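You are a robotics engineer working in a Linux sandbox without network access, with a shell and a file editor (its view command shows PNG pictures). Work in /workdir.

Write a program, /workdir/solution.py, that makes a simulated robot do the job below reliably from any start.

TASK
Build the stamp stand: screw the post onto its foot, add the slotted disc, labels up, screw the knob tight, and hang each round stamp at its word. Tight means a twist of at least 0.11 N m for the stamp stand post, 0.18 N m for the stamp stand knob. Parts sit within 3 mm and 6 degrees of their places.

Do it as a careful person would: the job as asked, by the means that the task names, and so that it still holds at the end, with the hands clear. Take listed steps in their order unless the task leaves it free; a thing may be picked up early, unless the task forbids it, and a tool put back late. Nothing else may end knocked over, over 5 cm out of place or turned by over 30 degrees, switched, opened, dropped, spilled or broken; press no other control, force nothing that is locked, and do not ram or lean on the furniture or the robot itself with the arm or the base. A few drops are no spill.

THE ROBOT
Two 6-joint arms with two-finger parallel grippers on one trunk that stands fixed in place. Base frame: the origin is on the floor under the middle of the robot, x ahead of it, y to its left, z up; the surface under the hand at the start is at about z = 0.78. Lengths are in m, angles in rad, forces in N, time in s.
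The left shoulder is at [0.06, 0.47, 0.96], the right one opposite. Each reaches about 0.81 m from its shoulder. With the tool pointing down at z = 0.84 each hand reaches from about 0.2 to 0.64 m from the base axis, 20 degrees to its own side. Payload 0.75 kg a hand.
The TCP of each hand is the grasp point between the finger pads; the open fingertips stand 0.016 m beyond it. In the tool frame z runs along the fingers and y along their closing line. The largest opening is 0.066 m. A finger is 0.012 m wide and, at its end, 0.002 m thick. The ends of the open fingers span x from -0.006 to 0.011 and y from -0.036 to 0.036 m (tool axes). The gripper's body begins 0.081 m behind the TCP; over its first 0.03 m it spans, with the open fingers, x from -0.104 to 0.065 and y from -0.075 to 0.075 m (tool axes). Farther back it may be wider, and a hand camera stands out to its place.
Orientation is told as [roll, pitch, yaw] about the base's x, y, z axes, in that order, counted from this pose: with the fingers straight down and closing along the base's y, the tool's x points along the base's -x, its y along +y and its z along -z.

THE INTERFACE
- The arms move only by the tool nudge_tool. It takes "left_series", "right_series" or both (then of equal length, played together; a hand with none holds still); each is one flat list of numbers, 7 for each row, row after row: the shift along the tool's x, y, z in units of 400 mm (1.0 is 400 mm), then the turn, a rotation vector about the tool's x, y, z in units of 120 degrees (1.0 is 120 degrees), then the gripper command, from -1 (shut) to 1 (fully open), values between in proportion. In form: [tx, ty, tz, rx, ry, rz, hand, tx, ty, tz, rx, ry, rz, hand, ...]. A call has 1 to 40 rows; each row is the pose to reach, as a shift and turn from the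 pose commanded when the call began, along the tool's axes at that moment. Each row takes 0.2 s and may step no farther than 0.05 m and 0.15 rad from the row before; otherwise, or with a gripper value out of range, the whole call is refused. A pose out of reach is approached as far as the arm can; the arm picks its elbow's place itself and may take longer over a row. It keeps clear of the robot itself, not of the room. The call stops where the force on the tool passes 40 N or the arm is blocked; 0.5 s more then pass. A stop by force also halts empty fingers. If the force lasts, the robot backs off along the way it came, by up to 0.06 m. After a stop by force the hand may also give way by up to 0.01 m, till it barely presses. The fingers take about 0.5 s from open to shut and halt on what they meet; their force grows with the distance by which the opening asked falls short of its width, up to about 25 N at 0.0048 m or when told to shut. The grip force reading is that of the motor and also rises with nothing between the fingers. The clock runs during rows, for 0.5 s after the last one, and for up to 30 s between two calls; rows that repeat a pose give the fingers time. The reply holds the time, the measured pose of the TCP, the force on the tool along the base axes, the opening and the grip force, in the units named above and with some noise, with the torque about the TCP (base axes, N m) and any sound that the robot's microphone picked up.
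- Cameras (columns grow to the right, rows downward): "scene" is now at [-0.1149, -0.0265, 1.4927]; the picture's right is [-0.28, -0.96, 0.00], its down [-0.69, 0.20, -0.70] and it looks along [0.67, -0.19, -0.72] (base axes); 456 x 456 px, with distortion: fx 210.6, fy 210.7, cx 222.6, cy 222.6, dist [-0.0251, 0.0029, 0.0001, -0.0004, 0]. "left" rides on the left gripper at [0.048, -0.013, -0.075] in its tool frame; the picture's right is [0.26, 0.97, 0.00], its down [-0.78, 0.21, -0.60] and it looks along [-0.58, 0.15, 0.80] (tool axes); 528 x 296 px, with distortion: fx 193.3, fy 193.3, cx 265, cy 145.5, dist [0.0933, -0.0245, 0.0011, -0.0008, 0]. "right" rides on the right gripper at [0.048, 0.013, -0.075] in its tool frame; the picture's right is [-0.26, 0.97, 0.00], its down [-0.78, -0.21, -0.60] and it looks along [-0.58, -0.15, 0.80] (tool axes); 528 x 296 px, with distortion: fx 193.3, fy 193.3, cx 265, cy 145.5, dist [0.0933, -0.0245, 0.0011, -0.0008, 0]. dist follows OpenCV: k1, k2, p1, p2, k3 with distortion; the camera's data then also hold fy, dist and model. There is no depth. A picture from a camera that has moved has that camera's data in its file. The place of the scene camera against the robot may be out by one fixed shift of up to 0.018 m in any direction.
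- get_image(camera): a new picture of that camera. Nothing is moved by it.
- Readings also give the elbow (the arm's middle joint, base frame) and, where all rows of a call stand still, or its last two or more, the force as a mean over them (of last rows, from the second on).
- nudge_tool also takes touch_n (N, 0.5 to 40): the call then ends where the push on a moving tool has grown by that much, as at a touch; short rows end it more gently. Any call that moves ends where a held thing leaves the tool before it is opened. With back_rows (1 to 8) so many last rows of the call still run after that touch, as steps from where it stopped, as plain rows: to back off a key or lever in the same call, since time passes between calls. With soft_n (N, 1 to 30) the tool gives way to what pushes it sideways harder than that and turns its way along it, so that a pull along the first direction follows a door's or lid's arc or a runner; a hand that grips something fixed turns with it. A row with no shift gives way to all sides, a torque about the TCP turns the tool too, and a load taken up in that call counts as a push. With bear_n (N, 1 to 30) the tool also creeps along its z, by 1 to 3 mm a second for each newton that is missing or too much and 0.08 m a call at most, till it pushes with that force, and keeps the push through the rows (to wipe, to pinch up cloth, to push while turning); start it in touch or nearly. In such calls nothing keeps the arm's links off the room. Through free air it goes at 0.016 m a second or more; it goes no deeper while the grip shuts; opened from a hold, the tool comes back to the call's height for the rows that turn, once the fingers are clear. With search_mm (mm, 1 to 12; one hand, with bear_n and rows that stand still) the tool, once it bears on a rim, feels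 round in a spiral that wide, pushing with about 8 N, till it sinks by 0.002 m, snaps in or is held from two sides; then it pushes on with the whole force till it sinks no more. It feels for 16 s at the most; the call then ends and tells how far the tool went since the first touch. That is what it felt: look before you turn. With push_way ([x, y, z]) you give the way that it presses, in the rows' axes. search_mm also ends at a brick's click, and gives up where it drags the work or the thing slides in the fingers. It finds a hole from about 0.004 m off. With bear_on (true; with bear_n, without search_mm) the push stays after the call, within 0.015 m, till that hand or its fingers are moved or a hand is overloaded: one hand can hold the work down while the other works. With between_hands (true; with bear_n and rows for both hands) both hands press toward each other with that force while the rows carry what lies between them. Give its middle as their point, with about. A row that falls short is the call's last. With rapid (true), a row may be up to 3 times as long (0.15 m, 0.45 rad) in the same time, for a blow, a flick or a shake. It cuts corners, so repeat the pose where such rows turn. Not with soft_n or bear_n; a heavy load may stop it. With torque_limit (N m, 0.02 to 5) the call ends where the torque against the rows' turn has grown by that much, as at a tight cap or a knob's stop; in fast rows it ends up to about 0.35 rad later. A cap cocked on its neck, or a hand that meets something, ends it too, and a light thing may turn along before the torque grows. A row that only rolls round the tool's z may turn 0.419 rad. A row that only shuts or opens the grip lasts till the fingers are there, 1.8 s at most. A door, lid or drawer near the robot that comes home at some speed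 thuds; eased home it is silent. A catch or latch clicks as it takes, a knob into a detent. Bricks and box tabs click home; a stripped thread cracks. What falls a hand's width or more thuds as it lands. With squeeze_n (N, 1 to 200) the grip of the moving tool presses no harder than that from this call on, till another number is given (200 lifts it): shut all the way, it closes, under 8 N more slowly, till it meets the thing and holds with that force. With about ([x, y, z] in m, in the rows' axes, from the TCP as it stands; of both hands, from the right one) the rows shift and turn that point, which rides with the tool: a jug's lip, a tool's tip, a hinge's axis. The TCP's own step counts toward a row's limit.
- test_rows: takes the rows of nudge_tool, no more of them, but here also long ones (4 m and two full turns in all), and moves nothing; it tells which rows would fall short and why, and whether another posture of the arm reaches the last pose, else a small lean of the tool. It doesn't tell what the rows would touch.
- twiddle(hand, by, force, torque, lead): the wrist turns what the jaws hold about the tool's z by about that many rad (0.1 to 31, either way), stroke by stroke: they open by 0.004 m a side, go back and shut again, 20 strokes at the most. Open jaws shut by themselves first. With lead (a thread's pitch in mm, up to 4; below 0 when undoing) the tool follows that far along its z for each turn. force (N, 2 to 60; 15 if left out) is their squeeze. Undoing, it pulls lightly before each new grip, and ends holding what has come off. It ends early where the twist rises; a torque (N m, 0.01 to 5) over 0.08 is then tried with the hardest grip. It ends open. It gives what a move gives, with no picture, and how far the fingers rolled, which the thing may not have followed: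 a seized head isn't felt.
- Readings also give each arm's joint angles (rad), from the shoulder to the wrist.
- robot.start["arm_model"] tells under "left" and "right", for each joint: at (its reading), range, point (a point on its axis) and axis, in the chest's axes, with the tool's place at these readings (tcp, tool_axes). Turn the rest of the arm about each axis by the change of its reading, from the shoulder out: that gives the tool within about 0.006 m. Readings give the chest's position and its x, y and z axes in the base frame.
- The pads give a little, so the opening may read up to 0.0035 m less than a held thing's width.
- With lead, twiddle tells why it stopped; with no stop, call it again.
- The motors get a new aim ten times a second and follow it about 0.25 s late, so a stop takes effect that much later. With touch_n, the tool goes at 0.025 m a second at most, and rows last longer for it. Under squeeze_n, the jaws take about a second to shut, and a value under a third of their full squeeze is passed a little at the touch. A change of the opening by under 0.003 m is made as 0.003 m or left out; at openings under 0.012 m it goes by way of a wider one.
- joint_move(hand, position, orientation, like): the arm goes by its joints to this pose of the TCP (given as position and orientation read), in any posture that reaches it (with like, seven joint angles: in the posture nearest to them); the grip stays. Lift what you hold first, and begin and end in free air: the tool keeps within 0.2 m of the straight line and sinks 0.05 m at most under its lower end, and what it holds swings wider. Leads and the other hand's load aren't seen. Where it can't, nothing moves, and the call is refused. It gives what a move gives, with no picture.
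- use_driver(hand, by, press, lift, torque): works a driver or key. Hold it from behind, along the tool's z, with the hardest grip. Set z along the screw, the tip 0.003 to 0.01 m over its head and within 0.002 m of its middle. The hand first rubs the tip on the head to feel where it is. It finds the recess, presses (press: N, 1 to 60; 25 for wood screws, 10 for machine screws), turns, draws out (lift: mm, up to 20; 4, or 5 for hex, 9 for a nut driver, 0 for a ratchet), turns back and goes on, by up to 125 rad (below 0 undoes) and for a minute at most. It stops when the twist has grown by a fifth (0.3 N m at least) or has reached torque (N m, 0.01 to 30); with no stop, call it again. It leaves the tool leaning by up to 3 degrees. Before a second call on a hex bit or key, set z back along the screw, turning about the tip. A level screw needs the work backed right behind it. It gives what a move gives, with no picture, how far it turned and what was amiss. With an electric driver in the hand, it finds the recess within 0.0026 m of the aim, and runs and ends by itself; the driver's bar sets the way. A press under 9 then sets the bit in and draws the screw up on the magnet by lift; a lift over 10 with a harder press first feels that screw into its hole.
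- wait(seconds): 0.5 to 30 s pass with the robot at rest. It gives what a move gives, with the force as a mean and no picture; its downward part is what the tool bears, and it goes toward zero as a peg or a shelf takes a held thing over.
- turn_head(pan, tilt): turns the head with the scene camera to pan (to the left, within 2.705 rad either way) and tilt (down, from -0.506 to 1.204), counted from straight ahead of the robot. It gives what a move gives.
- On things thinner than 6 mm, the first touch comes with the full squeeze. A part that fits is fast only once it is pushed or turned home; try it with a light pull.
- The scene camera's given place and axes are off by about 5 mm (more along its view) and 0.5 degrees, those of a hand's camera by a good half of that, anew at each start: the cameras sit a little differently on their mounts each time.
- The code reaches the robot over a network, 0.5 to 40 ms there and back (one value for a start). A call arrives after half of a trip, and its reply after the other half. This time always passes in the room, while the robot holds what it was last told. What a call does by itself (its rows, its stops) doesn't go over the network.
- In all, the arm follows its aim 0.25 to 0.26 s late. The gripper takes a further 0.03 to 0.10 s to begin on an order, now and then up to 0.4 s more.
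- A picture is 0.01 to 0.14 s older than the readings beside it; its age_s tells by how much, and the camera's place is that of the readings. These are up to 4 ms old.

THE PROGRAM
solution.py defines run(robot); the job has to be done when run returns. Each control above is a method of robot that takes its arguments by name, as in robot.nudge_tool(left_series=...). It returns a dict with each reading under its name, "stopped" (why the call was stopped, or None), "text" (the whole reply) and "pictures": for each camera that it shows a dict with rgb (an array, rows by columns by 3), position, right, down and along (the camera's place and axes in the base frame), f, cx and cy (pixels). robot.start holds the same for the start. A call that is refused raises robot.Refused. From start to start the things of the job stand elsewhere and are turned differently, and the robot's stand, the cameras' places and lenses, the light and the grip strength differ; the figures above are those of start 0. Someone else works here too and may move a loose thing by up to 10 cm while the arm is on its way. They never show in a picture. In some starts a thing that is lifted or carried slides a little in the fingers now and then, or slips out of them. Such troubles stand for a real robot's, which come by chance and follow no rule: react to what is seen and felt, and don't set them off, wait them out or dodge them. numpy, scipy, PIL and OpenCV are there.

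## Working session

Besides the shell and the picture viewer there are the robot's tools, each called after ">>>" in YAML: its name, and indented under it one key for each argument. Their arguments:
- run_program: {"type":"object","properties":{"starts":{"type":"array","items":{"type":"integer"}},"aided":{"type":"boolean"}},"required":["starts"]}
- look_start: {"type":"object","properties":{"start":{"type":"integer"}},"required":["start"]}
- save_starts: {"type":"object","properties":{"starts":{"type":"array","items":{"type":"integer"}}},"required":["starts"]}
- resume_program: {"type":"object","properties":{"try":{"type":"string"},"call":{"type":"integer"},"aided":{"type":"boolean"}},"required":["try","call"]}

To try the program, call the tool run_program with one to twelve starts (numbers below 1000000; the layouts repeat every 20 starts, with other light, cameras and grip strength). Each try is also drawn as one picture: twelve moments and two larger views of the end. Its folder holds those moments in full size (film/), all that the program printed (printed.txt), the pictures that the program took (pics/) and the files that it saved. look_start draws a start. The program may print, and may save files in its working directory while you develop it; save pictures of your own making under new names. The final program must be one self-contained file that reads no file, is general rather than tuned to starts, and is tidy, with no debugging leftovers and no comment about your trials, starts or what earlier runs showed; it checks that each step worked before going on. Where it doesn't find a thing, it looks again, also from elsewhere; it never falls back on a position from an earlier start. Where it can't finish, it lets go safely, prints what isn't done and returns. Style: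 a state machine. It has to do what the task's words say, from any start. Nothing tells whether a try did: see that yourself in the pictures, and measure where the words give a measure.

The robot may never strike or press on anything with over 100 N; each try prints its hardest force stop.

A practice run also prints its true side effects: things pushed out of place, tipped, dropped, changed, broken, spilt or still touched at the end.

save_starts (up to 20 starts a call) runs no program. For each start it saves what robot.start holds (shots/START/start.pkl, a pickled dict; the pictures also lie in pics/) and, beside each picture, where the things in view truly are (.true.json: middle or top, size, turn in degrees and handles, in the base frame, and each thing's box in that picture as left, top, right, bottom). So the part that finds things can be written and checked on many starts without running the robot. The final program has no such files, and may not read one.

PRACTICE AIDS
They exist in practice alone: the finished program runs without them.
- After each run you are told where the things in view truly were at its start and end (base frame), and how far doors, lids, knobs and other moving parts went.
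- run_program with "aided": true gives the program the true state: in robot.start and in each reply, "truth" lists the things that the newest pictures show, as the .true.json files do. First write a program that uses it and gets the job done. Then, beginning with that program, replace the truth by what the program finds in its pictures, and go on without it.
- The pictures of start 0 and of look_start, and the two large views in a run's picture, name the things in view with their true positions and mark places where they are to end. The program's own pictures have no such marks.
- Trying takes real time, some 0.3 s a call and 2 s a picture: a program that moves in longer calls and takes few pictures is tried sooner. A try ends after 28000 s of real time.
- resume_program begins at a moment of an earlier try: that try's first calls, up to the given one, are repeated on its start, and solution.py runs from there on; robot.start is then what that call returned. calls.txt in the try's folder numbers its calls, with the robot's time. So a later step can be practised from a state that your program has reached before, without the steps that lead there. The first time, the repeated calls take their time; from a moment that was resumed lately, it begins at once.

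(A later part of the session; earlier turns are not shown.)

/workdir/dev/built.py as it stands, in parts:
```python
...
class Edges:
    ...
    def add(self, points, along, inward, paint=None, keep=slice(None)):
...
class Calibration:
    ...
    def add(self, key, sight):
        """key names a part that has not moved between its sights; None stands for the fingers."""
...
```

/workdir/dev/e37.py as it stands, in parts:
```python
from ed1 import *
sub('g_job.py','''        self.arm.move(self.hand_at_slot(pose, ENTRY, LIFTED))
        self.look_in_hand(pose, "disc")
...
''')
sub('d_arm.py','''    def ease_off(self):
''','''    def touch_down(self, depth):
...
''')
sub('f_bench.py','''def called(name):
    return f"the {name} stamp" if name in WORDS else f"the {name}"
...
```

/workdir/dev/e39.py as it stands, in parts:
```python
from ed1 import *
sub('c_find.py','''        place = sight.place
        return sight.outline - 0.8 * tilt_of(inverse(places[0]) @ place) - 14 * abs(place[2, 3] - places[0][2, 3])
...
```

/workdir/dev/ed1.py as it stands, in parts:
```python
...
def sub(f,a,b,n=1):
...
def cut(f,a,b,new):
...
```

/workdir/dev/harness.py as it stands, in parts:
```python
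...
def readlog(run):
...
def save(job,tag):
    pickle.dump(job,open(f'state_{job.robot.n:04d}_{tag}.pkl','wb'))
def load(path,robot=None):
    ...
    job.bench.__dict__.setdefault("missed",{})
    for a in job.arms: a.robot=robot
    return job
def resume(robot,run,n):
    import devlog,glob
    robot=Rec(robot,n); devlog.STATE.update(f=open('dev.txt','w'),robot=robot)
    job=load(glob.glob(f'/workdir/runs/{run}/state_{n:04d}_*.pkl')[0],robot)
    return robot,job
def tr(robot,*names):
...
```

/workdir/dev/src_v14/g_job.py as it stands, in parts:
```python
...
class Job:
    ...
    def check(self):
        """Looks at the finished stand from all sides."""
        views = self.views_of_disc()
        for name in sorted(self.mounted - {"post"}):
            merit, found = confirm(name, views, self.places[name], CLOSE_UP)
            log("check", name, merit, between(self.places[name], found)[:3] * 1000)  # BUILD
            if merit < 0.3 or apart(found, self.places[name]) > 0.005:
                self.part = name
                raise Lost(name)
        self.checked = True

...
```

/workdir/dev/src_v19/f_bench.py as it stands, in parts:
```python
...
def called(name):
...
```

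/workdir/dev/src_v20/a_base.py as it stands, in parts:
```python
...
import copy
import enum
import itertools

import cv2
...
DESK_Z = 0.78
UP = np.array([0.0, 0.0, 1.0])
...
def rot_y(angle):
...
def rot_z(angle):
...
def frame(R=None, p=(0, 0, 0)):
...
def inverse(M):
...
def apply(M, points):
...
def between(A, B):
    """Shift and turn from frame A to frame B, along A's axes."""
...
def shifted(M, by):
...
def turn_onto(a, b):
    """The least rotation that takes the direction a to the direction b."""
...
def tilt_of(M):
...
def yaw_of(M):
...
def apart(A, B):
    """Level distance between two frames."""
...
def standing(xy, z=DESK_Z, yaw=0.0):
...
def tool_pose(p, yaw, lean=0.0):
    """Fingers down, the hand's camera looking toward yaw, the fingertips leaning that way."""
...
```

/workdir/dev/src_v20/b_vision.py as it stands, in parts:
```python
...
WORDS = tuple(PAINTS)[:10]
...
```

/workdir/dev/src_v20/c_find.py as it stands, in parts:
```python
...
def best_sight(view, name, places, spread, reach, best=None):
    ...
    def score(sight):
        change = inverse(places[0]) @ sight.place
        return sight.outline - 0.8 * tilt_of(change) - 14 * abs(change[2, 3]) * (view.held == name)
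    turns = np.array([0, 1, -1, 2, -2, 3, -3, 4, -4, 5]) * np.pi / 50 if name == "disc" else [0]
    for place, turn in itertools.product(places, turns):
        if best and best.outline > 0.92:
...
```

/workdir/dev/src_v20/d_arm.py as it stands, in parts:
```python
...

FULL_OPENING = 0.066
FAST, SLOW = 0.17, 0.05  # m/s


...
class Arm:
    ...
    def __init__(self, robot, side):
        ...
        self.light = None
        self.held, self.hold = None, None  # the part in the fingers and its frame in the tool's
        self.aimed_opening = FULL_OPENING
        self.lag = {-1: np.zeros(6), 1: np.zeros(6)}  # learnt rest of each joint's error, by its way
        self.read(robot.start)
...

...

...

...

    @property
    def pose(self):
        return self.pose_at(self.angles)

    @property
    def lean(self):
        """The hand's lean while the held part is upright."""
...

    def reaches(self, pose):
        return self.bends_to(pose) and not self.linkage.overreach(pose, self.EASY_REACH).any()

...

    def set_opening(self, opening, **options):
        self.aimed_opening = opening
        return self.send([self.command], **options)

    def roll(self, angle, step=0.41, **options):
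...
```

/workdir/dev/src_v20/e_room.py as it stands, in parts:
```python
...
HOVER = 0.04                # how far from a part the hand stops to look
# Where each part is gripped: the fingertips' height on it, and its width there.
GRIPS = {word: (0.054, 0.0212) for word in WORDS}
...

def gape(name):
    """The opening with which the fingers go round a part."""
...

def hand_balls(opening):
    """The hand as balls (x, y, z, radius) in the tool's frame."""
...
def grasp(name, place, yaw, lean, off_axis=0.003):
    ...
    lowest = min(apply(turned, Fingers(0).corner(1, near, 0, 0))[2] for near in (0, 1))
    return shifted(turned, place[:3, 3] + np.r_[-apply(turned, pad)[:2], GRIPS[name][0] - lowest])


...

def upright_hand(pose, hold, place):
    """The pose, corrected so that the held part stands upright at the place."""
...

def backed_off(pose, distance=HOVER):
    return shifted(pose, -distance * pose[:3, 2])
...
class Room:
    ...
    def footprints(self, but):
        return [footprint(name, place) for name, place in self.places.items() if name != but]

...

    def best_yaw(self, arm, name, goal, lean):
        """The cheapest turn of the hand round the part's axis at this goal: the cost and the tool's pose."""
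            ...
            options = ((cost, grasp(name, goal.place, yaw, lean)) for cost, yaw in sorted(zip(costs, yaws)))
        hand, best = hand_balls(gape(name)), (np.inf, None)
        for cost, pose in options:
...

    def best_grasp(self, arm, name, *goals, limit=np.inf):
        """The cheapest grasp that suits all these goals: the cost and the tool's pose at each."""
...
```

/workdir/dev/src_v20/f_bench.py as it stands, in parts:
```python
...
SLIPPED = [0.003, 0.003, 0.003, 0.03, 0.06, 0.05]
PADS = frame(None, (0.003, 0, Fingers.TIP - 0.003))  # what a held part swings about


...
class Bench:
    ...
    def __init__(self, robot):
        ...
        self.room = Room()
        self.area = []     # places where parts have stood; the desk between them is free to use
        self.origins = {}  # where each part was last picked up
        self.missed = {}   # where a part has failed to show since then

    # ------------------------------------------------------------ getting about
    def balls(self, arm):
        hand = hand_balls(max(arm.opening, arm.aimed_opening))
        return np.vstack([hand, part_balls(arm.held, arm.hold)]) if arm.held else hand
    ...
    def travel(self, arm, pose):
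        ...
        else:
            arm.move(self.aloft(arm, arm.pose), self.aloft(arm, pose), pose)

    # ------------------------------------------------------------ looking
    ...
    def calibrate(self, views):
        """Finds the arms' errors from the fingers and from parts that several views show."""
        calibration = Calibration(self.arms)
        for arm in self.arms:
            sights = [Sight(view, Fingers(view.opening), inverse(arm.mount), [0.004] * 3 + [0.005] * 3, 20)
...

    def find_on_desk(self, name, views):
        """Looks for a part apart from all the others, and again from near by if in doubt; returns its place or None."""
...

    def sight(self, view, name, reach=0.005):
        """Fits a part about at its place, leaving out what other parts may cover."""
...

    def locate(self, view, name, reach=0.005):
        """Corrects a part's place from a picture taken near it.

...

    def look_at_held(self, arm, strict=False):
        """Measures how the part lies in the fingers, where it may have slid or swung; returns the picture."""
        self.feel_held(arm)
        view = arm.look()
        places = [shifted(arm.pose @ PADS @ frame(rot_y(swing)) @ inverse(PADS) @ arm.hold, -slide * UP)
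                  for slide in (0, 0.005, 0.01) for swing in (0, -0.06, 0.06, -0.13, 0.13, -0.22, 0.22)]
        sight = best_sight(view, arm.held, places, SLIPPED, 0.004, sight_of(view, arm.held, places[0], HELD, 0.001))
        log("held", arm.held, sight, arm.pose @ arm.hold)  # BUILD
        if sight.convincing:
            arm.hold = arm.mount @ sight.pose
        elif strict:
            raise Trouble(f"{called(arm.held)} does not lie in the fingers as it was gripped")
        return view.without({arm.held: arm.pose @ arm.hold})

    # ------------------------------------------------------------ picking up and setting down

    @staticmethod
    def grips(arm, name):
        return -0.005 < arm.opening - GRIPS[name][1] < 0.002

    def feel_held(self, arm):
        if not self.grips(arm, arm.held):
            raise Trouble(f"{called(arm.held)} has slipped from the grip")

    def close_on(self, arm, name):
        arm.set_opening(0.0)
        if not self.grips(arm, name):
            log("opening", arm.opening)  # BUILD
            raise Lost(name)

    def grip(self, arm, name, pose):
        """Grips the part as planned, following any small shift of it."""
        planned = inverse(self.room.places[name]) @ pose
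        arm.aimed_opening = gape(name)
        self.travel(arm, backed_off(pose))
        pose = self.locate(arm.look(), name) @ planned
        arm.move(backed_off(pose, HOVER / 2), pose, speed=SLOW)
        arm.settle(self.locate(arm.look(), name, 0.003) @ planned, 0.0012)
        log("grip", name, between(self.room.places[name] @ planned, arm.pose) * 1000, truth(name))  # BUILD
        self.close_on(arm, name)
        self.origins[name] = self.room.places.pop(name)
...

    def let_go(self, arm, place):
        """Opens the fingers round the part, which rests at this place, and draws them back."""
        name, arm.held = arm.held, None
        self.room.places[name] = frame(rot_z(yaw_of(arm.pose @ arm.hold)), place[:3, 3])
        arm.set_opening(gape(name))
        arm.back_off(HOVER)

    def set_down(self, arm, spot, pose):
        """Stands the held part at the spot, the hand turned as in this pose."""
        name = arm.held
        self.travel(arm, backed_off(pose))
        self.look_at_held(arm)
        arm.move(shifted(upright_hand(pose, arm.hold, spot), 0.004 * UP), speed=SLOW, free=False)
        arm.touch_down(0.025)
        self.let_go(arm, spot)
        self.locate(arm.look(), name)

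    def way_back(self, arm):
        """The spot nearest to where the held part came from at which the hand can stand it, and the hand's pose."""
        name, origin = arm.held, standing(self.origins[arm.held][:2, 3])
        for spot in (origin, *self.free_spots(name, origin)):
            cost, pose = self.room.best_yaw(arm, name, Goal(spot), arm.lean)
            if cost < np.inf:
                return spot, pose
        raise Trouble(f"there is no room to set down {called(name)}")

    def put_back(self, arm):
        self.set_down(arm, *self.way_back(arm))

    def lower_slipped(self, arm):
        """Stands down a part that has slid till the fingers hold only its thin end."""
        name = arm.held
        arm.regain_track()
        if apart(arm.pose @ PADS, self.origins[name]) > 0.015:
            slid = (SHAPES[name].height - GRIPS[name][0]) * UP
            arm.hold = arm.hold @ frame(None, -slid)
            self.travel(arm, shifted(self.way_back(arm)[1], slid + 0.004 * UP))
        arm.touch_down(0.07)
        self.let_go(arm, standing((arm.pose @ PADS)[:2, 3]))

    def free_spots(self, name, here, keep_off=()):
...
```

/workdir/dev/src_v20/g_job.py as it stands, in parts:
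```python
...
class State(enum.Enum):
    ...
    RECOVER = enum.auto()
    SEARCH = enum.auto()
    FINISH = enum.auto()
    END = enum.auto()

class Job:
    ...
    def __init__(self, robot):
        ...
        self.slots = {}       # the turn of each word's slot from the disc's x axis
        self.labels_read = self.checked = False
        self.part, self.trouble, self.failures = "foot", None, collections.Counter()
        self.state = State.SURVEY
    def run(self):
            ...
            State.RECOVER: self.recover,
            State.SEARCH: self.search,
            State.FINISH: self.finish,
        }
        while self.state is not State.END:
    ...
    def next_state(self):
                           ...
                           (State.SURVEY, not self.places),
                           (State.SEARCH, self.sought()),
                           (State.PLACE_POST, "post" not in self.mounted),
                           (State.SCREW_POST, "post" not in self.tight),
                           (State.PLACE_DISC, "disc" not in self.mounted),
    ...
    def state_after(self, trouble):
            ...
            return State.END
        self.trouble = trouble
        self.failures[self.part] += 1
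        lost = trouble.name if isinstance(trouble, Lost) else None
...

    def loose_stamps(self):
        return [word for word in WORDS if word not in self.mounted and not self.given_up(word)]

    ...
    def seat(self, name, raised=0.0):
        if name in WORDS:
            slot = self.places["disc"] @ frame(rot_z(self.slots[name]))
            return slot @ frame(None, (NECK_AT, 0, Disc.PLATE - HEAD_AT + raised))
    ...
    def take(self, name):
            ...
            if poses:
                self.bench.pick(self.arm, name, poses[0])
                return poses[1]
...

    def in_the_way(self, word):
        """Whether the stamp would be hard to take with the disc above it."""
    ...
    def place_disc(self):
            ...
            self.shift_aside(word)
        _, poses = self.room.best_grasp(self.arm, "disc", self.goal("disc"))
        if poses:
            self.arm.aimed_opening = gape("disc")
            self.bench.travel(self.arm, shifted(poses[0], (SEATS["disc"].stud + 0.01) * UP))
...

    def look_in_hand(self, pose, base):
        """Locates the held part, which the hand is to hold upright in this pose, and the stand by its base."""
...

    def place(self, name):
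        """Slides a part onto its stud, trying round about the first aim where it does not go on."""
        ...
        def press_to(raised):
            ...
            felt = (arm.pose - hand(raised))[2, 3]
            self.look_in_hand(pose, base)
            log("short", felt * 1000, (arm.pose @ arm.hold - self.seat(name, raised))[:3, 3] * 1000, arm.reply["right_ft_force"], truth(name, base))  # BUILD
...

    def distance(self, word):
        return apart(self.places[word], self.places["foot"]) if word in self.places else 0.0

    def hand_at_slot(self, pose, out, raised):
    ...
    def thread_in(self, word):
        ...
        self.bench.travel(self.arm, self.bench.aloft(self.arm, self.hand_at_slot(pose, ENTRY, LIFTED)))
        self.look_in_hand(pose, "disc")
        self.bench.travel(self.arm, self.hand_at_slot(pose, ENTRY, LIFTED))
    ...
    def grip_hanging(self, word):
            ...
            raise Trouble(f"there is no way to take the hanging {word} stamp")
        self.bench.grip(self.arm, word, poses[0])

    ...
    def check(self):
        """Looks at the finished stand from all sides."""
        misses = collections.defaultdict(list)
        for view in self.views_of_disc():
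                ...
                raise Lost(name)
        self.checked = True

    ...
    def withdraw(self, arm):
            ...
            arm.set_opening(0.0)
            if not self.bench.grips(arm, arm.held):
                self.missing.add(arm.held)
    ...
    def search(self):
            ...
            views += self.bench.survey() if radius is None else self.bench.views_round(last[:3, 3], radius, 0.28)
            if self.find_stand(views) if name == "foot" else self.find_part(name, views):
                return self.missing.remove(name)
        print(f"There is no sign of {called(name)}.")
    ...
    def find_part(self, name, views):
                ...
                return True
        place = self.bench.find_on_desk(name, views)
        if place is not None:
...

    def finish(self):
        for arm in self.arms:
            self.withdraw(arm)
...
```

```bash
cd /workdir/dev; cat > e40.py <<'EOF'
from ed1 import *
# ---- fits
sub('c_find.py','''        change = inverse(places[0]) @ sight.place
        return sight.outline - 0.8 * tilt_of(change) - 14 * abs(change[2, 3]) * (view.held == name)
''','''        change = inverse(places[0]) @ sight.place
        slide = min(abs(change[2, 3]), 0.008) if view.held == name else 0.0
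        return sight.outline - 0.8 * tilt_of(change) - 14 * slide
''')
# ---- arm
sub('d_arm.py','''FULL_OPENING = 0.066
''','''FULL_OPENING = 0.066
GAPE = 0.011             # how much wider than a part the fingers open to go round it
''')
sub('d_arm.py','''        self.held, self.hold = None, None  # the part in the fingers and its frame in the tool's
        self.aimed_opening = FULL_OPENING
''','''        self.held = None                    # the part in the fingers
        self.hold = self.first_hold = None  # its frame in the tool's, now and when it was gripped
        self.width, self.aimed_opening = 0.0, FULL_OPENING
''')
sub('d_arm.py','''    def reaches(self, pose):
''','''    @property
    def grips(self):
        return -0.005 < self.opening - self.width < 0.002

    def reaches(self, pose):
''')
sub('d_arm.py','''    def set_opening(self, opening, **options):
        self.aimed_opening = opening
        return self.send([self.command], **options)
''','''    def make_ready(self, width):
        """With the next move the fingers open to go round something this wide."""
        self.width, self.aimed_opening = width, width + GAPE

    def set_opening(self, opening):
        self.aimed_opening = opening
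        self.send([self.command])

    def release(self):
        self.set_opening(self.width + GAPE)
''')
# ---- room
cut('e_room.py','# Where each part is gripped','LEANS = ','''# The fingertips' height on a part that is gripped upright, and where it may be gripped when it lies.
GRIPS = {"post": 0.064, "knob": 0.003, "disc": 0.0065, **dict.fromkeys(WORDS, 0.054)}
LYING_GRIPS = {"post": (0.045, 0.068, 0.02, 0.1), "knob": (0.009,), **dict.fromkeys(WORDS, (0.034, 0.06))}
PADS = frame(None, (0.003, 0, Fingers.TIP - 0.003))  # what a held part swings about
''')
cut('e_room.py','def gape(name):','def hand_balls','''def girth(name, height=None):
    """A part's width at this height on it, or where it is gripped upright."""
    height = GRIPS[name] if height is None else height
    return 2 * max(radius for radius, bottom, top in SHAPES[name].solids if bottom <= height <= top)


@functools.lru_cache(maxsize=16)
''')
sub('a_base.py','import enum\n','import enum\nimport functools\n')
sub('e_room.py','GRIPS[name][0] - lowest])\n','''GRIPS[name] - lowest])


def lying_grasps(name, place):
    """Ways to grip a part that lies, the fingertips clear of the desk: cost, the tool's pose and the part's width."""
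    for height, pitch, roll, flip in itertools.product(LYING_GRIPS[name], np.radians([0, 25, -25, 45, -45]),
                                                       np.radians([0, 15, -15, 30, -30, 45, -45]), (0, np.pi)):
        turned = tool_pose((0, 0, 0), roll, np.pi / 2 + pitch) @ frame(rot_z(flip))
        pose = place @ frame(turned[:3, :3], height * UP - (turned @ PADS)[:3, 3])
        width = girth(name, height)
        if apply(pose, hand_balls(width + GAPE)[:, :3])[:, 2].min() > DESK_Z + 0.002:
            yield abs(pitch) + 2 * abs(roll) + 10 * abs(height - LYING_GRIPS[name][0]), pose, width
''')
cut('e_room.py','def upright_hand','def backed_off','''def hand_for(pose, hold, place):
    """The pose, corrected so that the held part is at the place and along its axis."""
    R = turn_onto((pose @ hold)[:3, 2], place[:3, 2]) @ pose[:3, :3]
    return frame(R, place[:3, 3] - R @ hold[:3, 3])


''')
sub('e_room.py','''        return [footprint(name, place) for name, place in self.places.items() if name != but]''',
 '''        return [footprint(name, place) for name, place in self.places.items() if name not in but]''')
sub('e_room.py','''    def best_yaw(self''','''    def grasp_cost(self, arm, name, goal, pose, width):
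        """The cost of the hand's way to this pose at the goal, with the part in its open fingers."""
        if not arm.reaches(pose):
            return np.inf
        balls = np.vstack([hand_balls(width + GAPE), part_balls(name, inverse(pose) @ goal.place)])
        return self.way_cost(arm, goal.way(pose), balls, (name, *goal.touching))

    def best_yaw(self''')
cut('e_room.py','''        hand, best = hand_balls(gape''','''    def best_grasp''','''        best = (np.inf, None)
        for cost, pose in options:
            if cost < best[0]:
                best = cheapest(best, (cost + self.grasp_cost(arm, name, goal, pose, girth(name)), pose))
        return best

''')
# ---- bench
sub('f_bench.py','''PADS = frame(None, (0.003, 0, Fingers.TIP - 0.003))  # what a held part swings about
''','''# A way to move a part on the desk: the arm, its poses at both ends, the width it grips and the new place.
Move = collections.namedtuple("Move", "arm start end width place")
''')
sub('f_bench.py','''        self.area = []     # places where parts have stood; the desk between them is free to use
        self.origins = {}  # where each part was last picked up
        self.missed = {}   # where a part has failed to show since then
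''','''        self.first_views = []  # of the desk before anything was touched
        self.area = []         # places where parts have stood; the desk between them is free to use
        self.origins = {}      # where each part was last picked up
        self.missed = {}       # where a part has failed to show since then
''')
sub('f_bench.py','''        hand = hand_balls(max(arm.opening, arm.aimed_opening))''','''        hand = hand_balls(round(max(arm.opening, arm.aimed_opening), 3))''')
sub('f_bench.py','''            arm.move(self.aloft(arm, arm.pose), self.aloft(arm, pose), pose)
''','''            ends = self.aloft(arm, arm.pose), self.aloft(arm, pose)
            dip = max((self.aloft(arm, passing) - passing)[2, 3] for passing in arm.leg(*ends, FAST))
            arm.move(*(shifted(end, dip * UP) for end in ends), pose)
''')
sub('f_bench.py','''        calibration = Calibration(self.arms)
''','''        calibration, self.first_views = Calibration(self.arms), views
''')
cut('f_bench.py','    def find_on_desk','    def sight(self','''    def find_on_desk(self, name, views, astray):
        """Looks for a part apart from those that are not astray; returns its place or None.

        What is doubtful is looked at from near by; what seemed to lie there from the first is something else."""
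        taken = [(middle, radius + 0.004) for middle, radius in self.room.footprints(but=astray)]
        plan = Plan(high=(self.room.back + 0.1, 0.42))
        for _ in range(3):
            merit, place = find_loose(name, views, plan, taken)
            log("refind", name, merit, place is not None and place[:3, 2:].T, truth(name))  # BUILD
            if merit < CONVINCING / 2:
                break
            middle, radius = footprint(name, place)
            decoy = lies(place) and confirm(name, self.first_views, place, LYING, 0.002)[0] > max(0.8 * merit, 0.3)
            log("decoy", decoy, lies(place) and confirm(name, self.first_views, place, LYING, 0.002)[0])  # BUILD
            if merit < CERTAIN and not decoy:
                near = Plan(middle - radius - 0.05, middle + radius + 0.05)
                merit, place = find_loose(name, self.views_round(np.r_[middle, DESK_Z], 0.0, 0.27), near, taken)
                log("closer", name, merit, place is not None and place[:3, 2:].T, truth(name))  # BUILD
            if merit > (CERTAIN if middle[0] > self.room.back + 0.02 else CONVINCING + 0.05) and not decoy:
                return place
            taken.append((middle, radius))
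        return None

''')
sub('f_bench.py','''    def locate(self, view, name, reach=0.005):
''','''    def astray(self, views, name, tolerance):
        """Whether some of the views take in the part's place, and none of them shows it there."""
        sights = (self.sight(view, name, 0.003) for view in views)
        misses = [np.linalg.norm((sight.place - self.room.places[name])[:3, 3]) if sight.convincing else np.inf
                  for sight in sights if sight.count and sight.shown > 0.5]
        log("misses", name, np.array(misses) * 1000)  # BUILD
        return min(misses, default=0.0) > tolerance

    def locate(self, view, name, reach=0.005):
''')
cut('f_bench.py','    def look_at_held','    def let_go','''    def look_at_held(self, arm, strict=False):
        """Measures how the part lies in the fingers, where it may have slid or swung; returns the picture."""
        if not arm.grips:
            raise Trouble(f"{called(arm.held)} has slipped from the grip")
        view, place = arm.look(), arm.pose @ arm.hold
        slipped = [shifted(arm.pose @ PADS @ frame(rot_y(swing)) @ inverse(PADS) @ arm.first_hold, -slide * UP)
                   for slide in np.arange(5) * 0.005 for swing in (0, -0.06, 0.06, -0.13, 0.13, -0.22, 0.22)]
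        sight = best_sight(view, arm.held, [place, *slipped], SLIPPED, 0.004,
                           sight_of(view, arm.held, place, HELD, 0.001))
        log("held", arm.held, sight, arm.pose @ arm.hold)  # BUILD
        if sight.convincing:
            arm.hold = arm.mount @ sight.pose
        elif strict:
            raise Trouble(f"{called(arm.held)} does not lie in the fingers as it was gripped")
        return view.without({arm.held: arm.pose @ arm.hold})

    def check_hold(self, arm, strict=False):
        """Looks at the held part, and does not go on with a hold that has given way; returns the picture."""
        view = self.look_at_held(arm, strict)
        slide = (inverse(arm.hold) @ PADS - inverse(arm.first_hold) @ PADS)[2, 3]
        if slide > 0.01 or tilt_of(inverse(arm.first_hold) @ arm.hold) > 0.25:
            raise Trouble(f"{called(arm.held)} has shifted in the fingers")
        return view

    # ------------------------------------------------------------ picking up and setting down

    @staticmethod
    def close_on(arm, name):
        arm.set_opening(0.0)
        if not arm.grips:
            log("opening", arm.opening)  # BUILD
            raise Lost(name)

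    def grip(self, arm, name, pose, width):
        """Grips the part as planned, following any small shift of it."""
        planned = inverse(self.room.places[name]) @ pose
        arm.make_ready(width)
        self.travel(arm, backed_off(pose))
        pose = self.locate(arm.look(), name) @ planned
        arm.move(backed_off(pose, HOVER / 2), pose, speed=SLOW)
        arm.settle(self.locate(arm.look(), name, 0.003) @ planned, 0.0012)
        log("grip", name, between(self.room.places[name] @ planned, arm.pose) * 1000, truth(name))  # BUILD
        self.close_on(arm, name)
        self.origins[name] = self.room.places.pop(name)
        self.missed.pop(name, None)
        hold = inverse(arm.pose) @ self.origins[name]
        hold[1, 3] = 0.0
        spin = 0.0 if name == "disc" else np.arctan2(-hold[1, 0], hold[1, 1])
        arm.held = name
        arm.hold = arm.first_hold = hold @ frame(rot_z(spin))

    def pick(self, arm, name, pose, width):
        """Grips the part and lifts it: straight up where nothing is above it, else the way the hand came."""
        self.grip(arm, name, pose, width)
        raised = shifted(arm.pose, 0.004 * UP)
        open_above = self.room.way_cost(arm, [raised], self.balls(arm), ()) < 0.5
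        arm.move(raised, shifted(arm.pose, HOVER * UP) if open_above else backed_off(arm.pose), speed=SLOW)
        self.check_hold(arm)

''')
cut('f_bench.py','    def let_go',None,'''    def let_go(self, arm, place):
        """Opens the fingers round the part, which rests at this place, and draws them back."""
        name, arm.held = arm.held, None
        yaw = yaw_of(arm.pose @ arm.hold)
        self.room.places[name] = place if lies(place) else standing(place[:2, 3], place[2, 3], yaw)
        arm.release()
        arm.back_off(HOVER)

    def set_down(self, arm, place, pose):
        """Sets the held part on the desk at this place, the hand turned about as in this pose."""
        name = arm.held
        self.travel(arm, backed_off(hand_for(pose, arm.hold, place)))
        self.look_at_held(arm)
        arm.move(shifted(hand_for(pose, arm.hold, place), 0.004 * UP), speed=SLOW, free=False)
        arm.touch_down(0.025)
        self.let_go(arm, place)
        self.locate(arm.look(), name)

    def way_back(self, arm):
        """The place nearest to where the held part came from at which the hand can set it down, and the hand's pose."""
        name, origin = arm.held, self.origins[arm.held]
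        pose = origin @ inverse(arm.first_hold)
        if lies(origin) or not hangs(name, origin) and self.room.grasp_cost(arm, name, Goal(origin), pose, arm.width) < 2:
            return origin, pose
        for spot in self.free_spots(name, origin):
            cost, pose = self.room.best_yaw(arm, name, Goal(spot), arm.lean)
            if cost < np.inf:
                return spot, pose
        raise Trouble(f"there is no room to set down {called(name)}")

    def put_back(self, arm):
        self.set_down(arm, *self.way_back(arm))

    def lower_slipped(self, arm):
        """Stands down a part that has slid till the fingers hold only its thin end."""
        name = arm.held
        arm.regain_track()
        if apart(arm.pose @ PADS, self.origins[name]) > 0.015:
            slid = (SHAPES[name].height - GRIPS[name]) * UP
            arm.hold = arm.first_hold @ frame(None, -slid)
            self.travel(arm, shifted(self.way_back(arm)[1], slid + 0.004 * UP))
        arm.touch_down(0.07)
        self.let_go(arm, standing((arm.pose @ PADS)[:2, 3]))

    # ------------------------------------------------------------ moving parts on the desk

    def free_spots(self, name, here, keep_off=()):
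        """Places within the parts' area, but outside these circles, where the part could stand; the nearest first."""
        xy = Plan(np.min(self.area, axis=0), np.max(self.area, axis=0)).xy[::8, ::8].reshape(-1, 2)
        others = [(middle, radius + SHAPES[name].radius + 0.016) for middle, radius in self.room.footprints(but=[name])]
        for middle, radius in (*others, *keep_off):
            xy = xy[np.linalg.norm(xy - middle, axis=1) > radius]
        return sorted(map(standing, xy), key=lambda spot: apart(spot, here))

    def takings(self, name, place):
        """The grasps by which either arm could take the part from this place and stand it: cost, arm, lean, pose."""
        return [(cost, arm, lean, pose) for arm in self.arms for lean in (RIGHTING_LEANS if lies(place) else LEANS)
                for cost, pose in [self.room.best_yaw(arm, name, Goal(place), lean)] if cost < np.inf]

    def plan_shift(self, name, goals, keep_off, limit):
        """The best Move, if any, that stands the part where the right hand can take it well for these goals."""
        here, best = self.room.places[name], (limit, None)
        firsts = [(cost + lean_cost(lean), arm, lean, pose) for cost, arm, lean, pose in self.takings(name, here)]
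        least = min((first[0] for first in firsts), default=np.inf)
        last = self.room.best_grasp(self.right, name, *goals)[0] if goals else 0.0
        for spot in self.free_spots(name, here, keep_off):
            carry = 4 * apart(spot, here)
            if least + carry + last < best[0]:
                onward = self.room.best_grasp(self.right, name, Goal(spot), *goals, limit=best[0] - least - carry)[0]
                for first, arm, lean, pose in firsts:
                    if first + carry + onward < best[0]:
                        second, end = self.room.best_yaw(arm, name, Goal(spot), lean)
                        best = cheapest(best, (first + second + carry + onward, Move(arm, pose, end, girth(name), spot)))
        return best[1]

    def easy_to_right(self, name, place):
        return any(cost < 1.0 for cost, *_ in self.takings(name, place))

    def plan_laying(self, name, keep_off):
        """A Move, if any, that lays a fallen part where it is clear of the others and easy to stand up."""
        here = self.room.places[name]
        middle = standing(footprint(name, here)[0])
        grasps = sorted(((cost + self.room.grasp_cost(arm, name, Goal(here), pose, width), arm, pose, width)
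                         for arm in self.arms for cost, pose, width in lying_grasps(name, here)), key=lambda grasp: grasp[0])
        grasps = [grasp for grasp in grasps[:8] if grasp[0] < np.inf]
        for spot in self.free_spots(name, middle, keep_off)[::3] if grasps else ():
            for turn in np.radians([0, 45, -45, 90, -90, 135, -135, 180]):
                carry = spot @ frame(rot_z(turn)) @ inverse(middle)
                place = carry @ here
                if apply(place, np.vstack(hoops(name)))[:, 0].min() > np.min(self.area, axis=0)[0] - 0.01:
                    for _, arm, pose, width in grasps:
                        if self.room.grasp_cost(arm, name, Goal(place), carry @ pose, width) < 0.5:
                            if self.easy_to_right(name, place):
                                return Move(arm, pose, carry @ pose, width, place)
                            break
        return None

    def shift(self, name, goals, keep_off, limit):
        """Stands the part elsewhere, or first lays it better for that; tells whether there was a way."""
        here = self.room.places[name]
        move = (lies(here) and not self.easy_to_right(name, here) and self.plan_laying(name, keep_off)
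                or self.plan_shift(name, goals, keep_off, limit))
        if move:
            log("shift", name, move.arm.side, move.place[:3, 2:].T, move.width, 180 - np.degrees(tilt_of(move.start)))  # BUILD
            self.pick(move.arm, name, move.start, move.width)
            self.set_down(move.arm, move.place, move.end)
        return bool(move)
''')
# ---- job
s=open('/workdir/src/g_job.py').read().replace('upright_hand','hand_for'); open('/workdir/src/g_job.py','w').write(s)
sub('g_job.py','''    SEARCH = enum.auto()
''','''    SEARCH = enum.auto()
    STAND_UP = enum.auto()
''')
sub('g_job.py','''            State.SEARCH: self.search,
''','''            State.SEARCH: self.search,
            State.STAND_UP: self.stand_up,
''')
sub('g_job.py','''                           (State.SEARCH, self.sought()),
''','''                           (State.SEARCH, self.sought()),
                           (State.STAND_UP, self.fallen()),
''')
sub('g_job.py','''    def loose_stamps(self):
''','''    def fallen(self):
        return [name for name, place in self.places.items() if lies(place) and not self.given_up(name)]

    def loose_stamps(self):
''')
sub('g_job.py','self.bench.pick(self.arm, name, poses[0])','self.bench.pick(self.arm, name, poses[0], girth(name))')
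sub('g_job.py','self.bench.grip(self.arm, word, poses[0])','self.bench.grip(self.arm, word, poses[0], girth(word))')
sub('g_job.py','self.arm.aimed_opening = gape("disc")','self.arm.make_ready(girth("disc"))')
sub('g_job.py','arm.aimed_opening = gape(name)','arm.make_ready(girth(name))')
sub('g_job.py','arm.set_opening(gape(name))','arm.release()')
cut('g_job.py','    def look_in_hand','    def place(self','''    def look_in_hand(self, base):
        """Locates the held part in the fingers, and the stand by this part of it."""
        view = self.bench.check_hold(self.arm, strict=self.failures[self.part] < 2)
        if self.arm.held != "disc":
            self.locate_stand(view, base)

''')
sub('g_job.py','self.look_in_hand(pose, base)','self.look_in_hand(base)',2)
sub('g_job.py','self.look_in_hand(pose, "disc")','self.look_in_hand("disc")',2)
cut('g_job.py','        misses = collections.defaultdict(list)','        self.checked = True','''        views = self.views_of_disc()
        for view in views:
            self.locate_stand(view, "disc")
        for name in sorted(self.mounted - {"post", "disc"}):
            if self.bench.astray(views, name, 0.0025):
                self.part = name
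                raise Lost(name)
''')
sub('g_job.py','if not self.bench.grips(arm, arm.held):','if not arm.grips:')
sub('g_job.py','''            if self.find_stand(views) if name == "foot" else self.find_part(name, views):
''','''            loose = set(self.places) - self.mounted - self.missing - {"foot"}
            self.missing |= {other for other in loose if self.bench.astray(views, other, 0.005)}
            if self.find_stand(views) if name == "foot" else self.find_part(name, views):
''')
sub('g_job.py','self.bench.find_on_desk(name, views)','self.bench.find_on_desk(name, views, self.missing - {"foot"})')
sub('g_job.py','''    def finish(self):
''','''    def stand_up(self):
        """Stands up the parts that have fallen over, making room round them where that is needed."""
        if self.arm.held:
            self.bench.put_back(self.arm)
        for _ in range(5 * len(self.fallen())):
            fallen = self.fallen()
            self.part = fallen[0]
            if not any(map(self.shift_aside, fallen)) and not any(map(self.make_room, fallen)):
                break
            if not self.fallen():
                return
        raise Trouble(f"there is no way to stand up {called(self.part)}")

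    def finish(self):
''')
EOF
python3 e40.py && python3 names.py; grep -n "gape\|GRIPS\[" ../src/*.py inject.py
```

```text
undefined set()
unused ['_']
unknown attrs set()
../src/e_room.py:19:    height = GRIPS[name] if height is None else height
../src/e_room.py:48:    return shifted(turned, place[:3, 3] + np.r_[-apply(turned, pad)[:2], GRIPS[name] - lowest])
../src/e_room.py:53:    for height, pitch, roll, flip in itertools.product(LYING_GRIPS[name], np.radians([0, 25, -25, 45, -45]),
../src/e_room.py:59:            yield abs(pitch) + 2 * abs(roll) + 10 * abs(height - LYING_GRIPS[name][0]), pose, width
../src/f_bench.py:262:            slid = (SHAPES[name].height - GRIPS[name]) * UP
inject.py:34:                move(arm,poses[0],blend(poses[0],poses[1],share)); devlog.log('DROP',arm.held); arm.set_opening(gape(arm.held)); arm.set_opening(0.0); poses=poses[1:]
```

```bash
cd /workdir/dev; cat > e41.py <<'EOF'
from ed1 import *
sub('f_bench.py','''        arm.touch_down(0.07)
''','''        arm.touch_down((arm.pose @ PADS)[2, 3] - DESK_Z)
''')
sub('g_job.py','''            loose = set(self.places) - self.mounted - self.missing - {"foot"}
            self.missing |= {other for other in loose if self.bench.astray(views, other, 0.005)}
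            if self.find_stand(views) if name == "foot" else self.find_part(name, views):
                return self.missing.remove(name)
        print(f"There is no sign of {called(name)}.")
        self.failures[name] = PATIENCE
''','''            if name != "foot" and not self.neighbours_seen:
                self.see_to_neighbours(last, views)
            if self.find_stand(views) if name == "foot" else self.find_part(name, views):
                return self.missing.remove(name)
        print(f"There is no sign of {called(name)}.")
        self.failures[name] = PATIENCE

    def see_to_neighbours(self, place, views):
        """Notes the loose parts round this place that have been knocked over or away."""
        for name in sorted(set(self.places) - self.mounted - self.missing - {"foot"}):
            if apart(self.places[name], place) < 0.2 and self.bench.astray(views, name, 0.005):
                self.missing.add(name)
        self.neighbours_seen = True
''')
sub('g_job.py','''        self.labels_read = self.checked = False
''','''        self.labels_read = self.neighbours_seen = self.checked = False
''')
sub('g_job.py','''        self.trouble = trouble
''','''        self.trouble, self.neighbours_seen = trouble, False
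''')
sub('g_job.py','''        if name in WORDS:
            keep_off = (*keep_off''','''        if name != "post":
            keep_off = (*keep_off''')
cut('g_job.py','    def in_the_way','        _, poses = self.room.best_grasp(self.arm, "disc"','''    def in_the_way(self, name):
        """Whether the part would be hard to take with the disc above it."""
        if name not in self.places or self.distance(name) > STAND_REACH:
            return False
        room = copy.copy(self.room)
        room.places = {**self.places, "disc": self.seat("disc")}
        return not room.best_grasp(self.arm, name, Goal(self.places[name]), limit=1.6)[1]

    def place_disc(self):
        """The disc will hide the post, so the post is located first, from the pose that the hand will have."""
        self.part = "disc"
        for name in filter(self.in_the_way, ["knob", *self.loose_stamps()]):
            self.shift_aside(name)
''')
sub('g_job.py','''    def distance(self, word):
        return apart(self.places[word], self.places["foot"]) if word in self.places else 0.0
''','''    def distance(self, name):
        return apart(self.places[name], self.places["foot"])
''')
EOF
python3 e41.py; python3 names.py
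python3 - <<'EOF'
s=open('/workdir/dev/harness.py').read()
s=s.replace("""    pickle.dump(job,open(f'state_{job.robot.n:04d}_{tag}.pkl','wb'))""","""    v=job.bench.first_views; job.bench.first_views=[]
    pickle.dump(job,open(f'state_{job.robot.n:04d}_{tag}.pkl','wb')); job.bench.first_views=v""")
s=s.replace("""    for a in job.arms: a.robot=robot
    return job""","""    job.bench.__dict__.setdefault("first_views",[]); job.__dict__.setdefault("neighbours_seen",False)
    for a in job.arms: a.robot=robot; a.__dict__.setdefault('width',0.); a.__dict__.setdefault('first_hold',a.hold)
    return job
def first_views(job,run):
    from b_vision import View
    import copy
    A={a.side:a for a in job.arms}; keep={s:a.reply for s,a in A.items()}; held={s:a.held for s,a in A.items()}; V=[]
    for a in job.arms: a.held=None
    end=sorted(int(x.split('_')[1]) for x in os.listdir(f'/workdir/runs/{run}') if x.startswith('state_'))[1]
    for n,name,k,r in readlog(run)[1:]:
        if n>end: break
        if 'left_position' in r:
            for a in job.arms: a.read(r)
        if name=='get_image': V.append(View(r['pictures'][k['camera']],A[k['camera']]))
    for s,a in A.items(): a.read(keep[s]); a.held=held[s]
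    job.bench.first_views=V""")
s=s.replace("""def resume(robot,run,n):""","""def resume(robot,run,n,origin=None):""").replace("""[0],robot)
    return robot,job""","""[0],robot); first_views(job,origin or run)
    return robot,job""")
open('/workdir/dev/harness.py','w').write(s)
s=open('/workdir/dev/inject.py').read().replace("arm.set_opening(gape(arm.held))","arm.release()")
open('/workdir/dev/inject.py','w').write(s)
EOF
python3 - <<'EOF'
import pickle
for r in pickle.load(open('/workdir/dev/hf2_020_start110.pkl','rb')):
    if r[1]==59: print([(round(float(f[0]),2),round(1000*(f[2]-r[3])[2,3])) for f in r[6]])
EOF
grep -n "self.distance\|loose_stamps" ../src/g_job.py
```

```text
undefined set()
unused ['_']
unknown attrs set()
[(0.47, 0), (0.53, 1), (0.52, -4), (0.62, 2), (0.42, -2), (0.63, 2), (0.4, -1), (0.53, 3), (0.53, -5), (0.57, -4), (0.61, -5), (0.47, -3), (0.68, -5), (0.42, -3), (0.52, -4), (0.59, -9), (0.53, -9), (0.54, -11), (0.45, -9), (0.65, -8), (0.38, -10), (0.71, -7), (0.59, -15), (0.58, -18), (0.67, -12), (0.53, -17), (0.67, -12), (0.41, -13), (0.64, -12), (0.75, -19), (0.69, -18), (0.78, -20), (0.63, -21), (0.77, -20), (0.5, -17), (0.74, -21)]
91:                           (State.HANG_STAMP, self.loose_stamps()),
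116:    def loose_stamps(self):
165:                     for word in self.loose_stamps() if word != name}
201:        if name not in self.places or self.distance(name) > STAND_REACH:
210:        for name in filter(self.in_the_way, ["knob", *self.loose_stamps()]):
356:        words = sorted(self.loose_stamps(), key=lambda word: (self.failures[word], self.distance(word)))
358:        easy = (word for word in words if self.distance(word) < STAND_REACH and not self.failures[word]
```

```bash
cd /workdir/dev; cat > e42.py <<'EOF'
from ed1 import *
sub('g_job.py','''        return apart(self.places[name], self.places["foot"])
''','''        return apart(self.places[name], self.places["foot"]) if name in self.places else 0.0
''')
sub('g_job.py','''        if name not in self.places or self.distance(name) > STAND_REACH:''','''        if self.distance(name) > STAND_REACH:''')
EOF
python3 e42.py; cat > m33.py <<'EOF'
"plans the standing up of fallen parts, without a robot"
from harness import *
from g_job import *
import glob,f_bench
rng=np.random.default_rng(int(sys.argv[1]))
def lying(name,xy,az):
    s=SHAPES[name].solids; r,b,t=s[-1] if name in WORDS else s[0]; slope=np.arctan2(s[0][0]-r,t-s[0][2])
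    M=frame(rot_z(az)@rot_y(np.pi/2+slope),[*xy,DESK_Z+r])@frame(None,-(t+b)/2*UP)
    return shifted(M,np.r_[xy-footprint(name,M)[0],0])
MOVES=[]
def pick(s,arm,name,pose,width): s._n=name; MOVES.append([name,arm.side[0],round(width*1000),round(180-np.degrees(tilt_of(pose)))])
def down(s,arm,place,pose): s.room.places[s._n]=place; MOVES[-1].append('lie' if lies(place) else 'up')
Bench.pick,Bench.set_down=pick,down
out=[]
for run in sorted(glob.glob('/workdir/runs/020_start11*'))[int(sys.argv[1])::2]:
    S=sorted(glob.glob(run+'/state_*PLACE_POST.pkl'))[:1]*4+sorted(glob.glob(run+'/state_*PLACE_KNOB.pkl'))[:1]+sorted(glob.glob(run+'/state_*HANG*.pkl'))[:10]
    for f in S:
        job=load(f); room=job.room
        if 'HANG' in f:
            if not job.loose_stamps(): continue
            name=sorted(job.loose_stamps(),key=job.distance)[0]; end=shifted(job.seat(name),ENTRY*job.seat(name)[:3,0])
        else: name='post' if 'POST' in f else 'knob'; end=job.places['foot']
        if name not in job.places: continue
        start=job.places.pop(name)
        for k in range(200):
            share=rng.choice([0,0,rng.uniform(),rng.uniform(),1]); xy=start[:2,3]+share*(end-start)[:2,3]+rng.normal(0,.035,2)
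            place=lying(name,xy,rng.uniform(0,7)); pts=apply(place,np.vstack(hoops(name,.01)))
            if pts[:,0].min()>.22 and pts[:,0].max()<room.back+.04 and room.clearance(pts,np.zeros(len(pts)))>.001: break
        else: continue
        job.places[name]=place; MOVES.clear(); t=time.time()
        try: job.stand_up(); ok=True
        except Trouble: ok=False
        out.append((name if name in('post','knob') else 'stamp',ok)); print(f[18:26],name,xy,'%.3f'%np.linalg.norm(xy-job.places['foot'][:2,3]),ok,'%.1fs'%(time.time()-t),MOVES,flush=True)
print(sorted(collections.Counter(out).items()))
EOF
(python3 m33.py 0 > m33a.txt 2>&1 & python3 m33.py 1 > m33b.txt 2>&1; wait); tail -n 1 m33a.txt m33b.txt; grep -h False m33?.txt | cut -c1-220 | head -30; grep -h True m33a.txt | cut -c1-200 | head -24
```

```text
==> m33a.txt <==
[(('knob', False), 4), (('post', True), 16), (('stamp', False), 5), (('stamp', True), 35)]

==> m33b.txt <==
[(('knob', False), 4), (('post', False), 1), (('post', True), 15), (('stamp', False), 4), (('stamp', True), 36)]
start110 knob [ 0.31 -0.13] 0.117 False 43.2s [['void', 'r', 21, 0, 'up'], ['final', 'r', 21, 0, 'up'], ['knob', 'l', 30, 29, 'lie'], ['void', 'r', 21, 0, 'up'], ['due', 'r', 21, 12, 'up']]
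start110 copy [ 0.38 -0.31] 0.080 False 0.4s [['posted', 'r', 21, 0, 'up']]
start110 due [ 0.41 -0.12] 0.126 False 0.2s []
start112 knob [0.4  0.17] 0.374 False 41.6s [['knob', 'l', 30, 0, 'lie'], ['due', 'l', 21, 0, 'up'], ['audit', 'l', 21, 0, 'up']]
start114 knob [ 0.28 -0.16] 0.150 False 69.5s [['final', 'r', 21, 0, 'up'], ['knob', 'r', 30, 15, 'lie'], ['final', 'r', 21, 0, 'up'], ['audit', 'r', 21, 0, 'up'], ['credit', 'r', 21, 0, 'up']]
start114 sent [ 0.37 -0.24] 0.087 False 0.2s []
start116 knob [ 0.35 -0.07] 0.129 False 2.1s [['sent', 'l', 21, 0, 'up'], ['final', 'r', 21, 0, 'up'], ['audit', 'r', 21, 0, 'up'], ['void', 'r', 21, 0, 'up'], ['credit', 'l', 21, 0, 'up']]
start116 sent [ 0.47 -0.06] 0.089 False 0.9s [['credit', 'l', 21, 0, 'up'], ['due', 'l', 21, 0, 'up']]
start116 audit [ 0.5  -0.04] 0.112 False 0.6s [['due', 'l', 21, 0, 'up']]
[(('knob', False), 4), (('post', True), 16), (('stamp', False), 5), (('stamp', True), 35)]
start111 knob [ 0.38 -0.06] 0.116 False 59.0s [['due', 'r', 21, 0, 'up'], ['knob', 'l', 30, 25, 'lie'], ['final', 'r', 21, 0, 'up'], ['sent', 'r', 21, 12, 'up'], ['audit', 'l', 21, 0, 'up']]
start113 post [0.4  0.09] 0.324 False 1.2s [['credit', 'r', 21, 0, 'up'], ['sent', 'r', 21, 12, 'up'], ['audit', 'r', 21, 0, 'up'], ['void', 'r', 21, 0, 'up']]
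start113 knob [ 0.4  -0.17] 0.078 False 20.7s [['due', 'r', 21, 0, 'up'], ['final', 'r', 21, 0, 'up'], ['void', 'r', 21, 0, 'up'], ['knob', 'r', 30, 47, 'lie'], ['void', 'r', 21, 0, 'up']]
start113 due [ 0.42 -0.14] 0.096 False 1.4s [['credit', 'r', 21, 0, 'up'], ['void', 'r', 21, 0, 'up'], ['final', 'r', 21, 0, 'up'], ['sent', 'r', 21, 12, 'up'], ['audit', 'r', 21, 0, 'up']]
start113 rush [ 0.52 -0.16] 0.097 False 0.9s [['sent', 'r', 21, 12, 'up'], ['credit', 'r', 21, 0, 'up']]
start115 knob [0.36 0.23] 0.407 False 20.1s []
start115 due [ 0.44 -0.12] 0.124 False 1.2s [['rush', 'r', 21, 0, 'up'], ['draft', 'r', 21, 0, 'up'], ['sent', 'l', 21, 0, 'up']]
start115 draft [ 0.26 -0.14] 0.076 False 1.0s [['final', 'l', 21, 0, 'up'], ['sent', 'l', 21, 0, 'up'], ['posted', 'r', 21, 0, 'up']]
start117 knob [0.36 0.15] 0.331 False 55.9s [['knob', 'l', 30, 0, 'lie'], ['due', 'l', 21, 0, 'up'], ['knob', 'l', 30, 0, 'lie'], ['credit', 'l', 21, 12, 'up']]
[(('knob', False), 4), (('post', False), 1), (('post', True), 15), (('stamp', False), 4), (('stamp', True), 36)]
start110 post [0.46 0.07] 0.321 True 1.0s [['post', 'l', 20, 0, 'lie'], ['post', 'l', 20, 38, 'up']]
start110 post [0.43 0.04] 0.288 True 2.0s [['post', 'l', 20, 0, 'lie'], ['post', 'l', 20, 28, 'up']]
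start110 post [0.41 0.06] 0.301 True 0.3s [['post', 'l', 20, 0, 'lie'], ['post', 'l', 20, 38, 'up']]
start110 post [0.46 0.06] 0.314 True 0.4s [['post', 'l', 20, 0, 'lie'], ['post', 'l', 20, 38, 'up']]
start110 draft [ 0.24 -0.26] 0.118 True 0.3s [['draft', 'r', 8, 30, 'lie'], ['draft', 'r', 21, 41, 'up']]
start110 rush [ 0.44 -0.4 ] 0.179 True 1.0s [['rush', 'r', 8, 15, 'lie'], ['rush', 'r', 21, 41, 'up']]
start110 sent [ 0.47 -0.16] 0.136 True 0.9s [['sent', 'r', 8, 36, 'lie'], ['sent', 'l', 21, 41, 'up']]
start110 posted [ 0.27 -0.39] 0.179 True 0.0s [['posted', 'r', 21, 31, 'up']]
start110 void [ 0.48 -0.29] 0.135 True 0.9s [['void', 'r', 21, 15, 'lie'], ['void', 'r', 21, 41, 'up']]
start110 credit [ 0.4  -0.11] 0.135 True 5.4s [['credit', 'r', 21, 15, 'lie'], ['credit', 'l', 21, 21, 'up']]
start110 final [ 0.31 -0.1 ] 0.141 True 1.0s [['final', 'r', 21, 3, 'lie'], ['final', 'r', 21, 41, 'up']]
start110 audit [ 0.28 -0.35] 0.141 True 0.5s [['audit', 'r', 8, 30, 'lie'], ['audit', 'r', 21, 41, 'up']]
start112 post [0.3  0.04] 0.246 True 1.2s [['audit', 'r', 21, 12, 'up'], ['post', 'l', 20, 48, 'up']]
start112 post [ 0.29 -0.16] 0.079 True 0.6s [['post', 'r', 20, 0, 'lie'], ['post', 'r', 20, 38, 'up']]
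start112 post [ 0.34 -0.12] 0.081 True 2.0s [['void', 'r', 21, 12, 'up'], ['post', 'r', 8, 0, 'lie'], ['post', 'r', 20, 28, 'up']]
start112 post [ 0.35 -0.06] 0.136 True 1.7s [['post', 'r', 20, 28, 'up']]
start112 rush [ 0.39 -0.34] 0.143 True 0.9s [['rush', 'r', 8, 30, 'lie'], ['rush', 'r', 21, 41, 'up']]
start112 draft [ 0.4  -0.32] 0.129 True 5.7s [['draft', 'r', 8, 22, 'lie'], ['draft', 'r', 21, 21, 'up']]
start112 void [ 0.36 -0.07] 0.131 True 1.9s [['credit', 'l', 21, 0, 'up'], ['void', 'l', 8, 30, 'lie'], ['void', 'l', 21, 41, 'up']]
start112 posted [ 0.31 -0.35] 0.157 True 0.2s [['posted', 'r', 21, 21, 'up']]
start112 copy [ 0.43 -0.31] 0.130 True 1.4s [['copy', 'r', 8, 30, 'lie'], ['copy', 'r', 21, 41, 'up']]
start112 sent [ 0.47 -0.3 ] 0.145 True 0.9s [['sent', 'r', 21, 15, 'lie'], ['sent', 'r', 21, 41, 'up']]
start112 credit [ 0.27 -0.17] 0.101 True 1.4s [['credit', 'r', 8, 42, 'lie'], ['credit', 'l', 21, 21, 'up']]
start112 final [ 0.27 -0.07] 0.159 True 0.3s [['final', 'l', 21, 41, 'up']]
```

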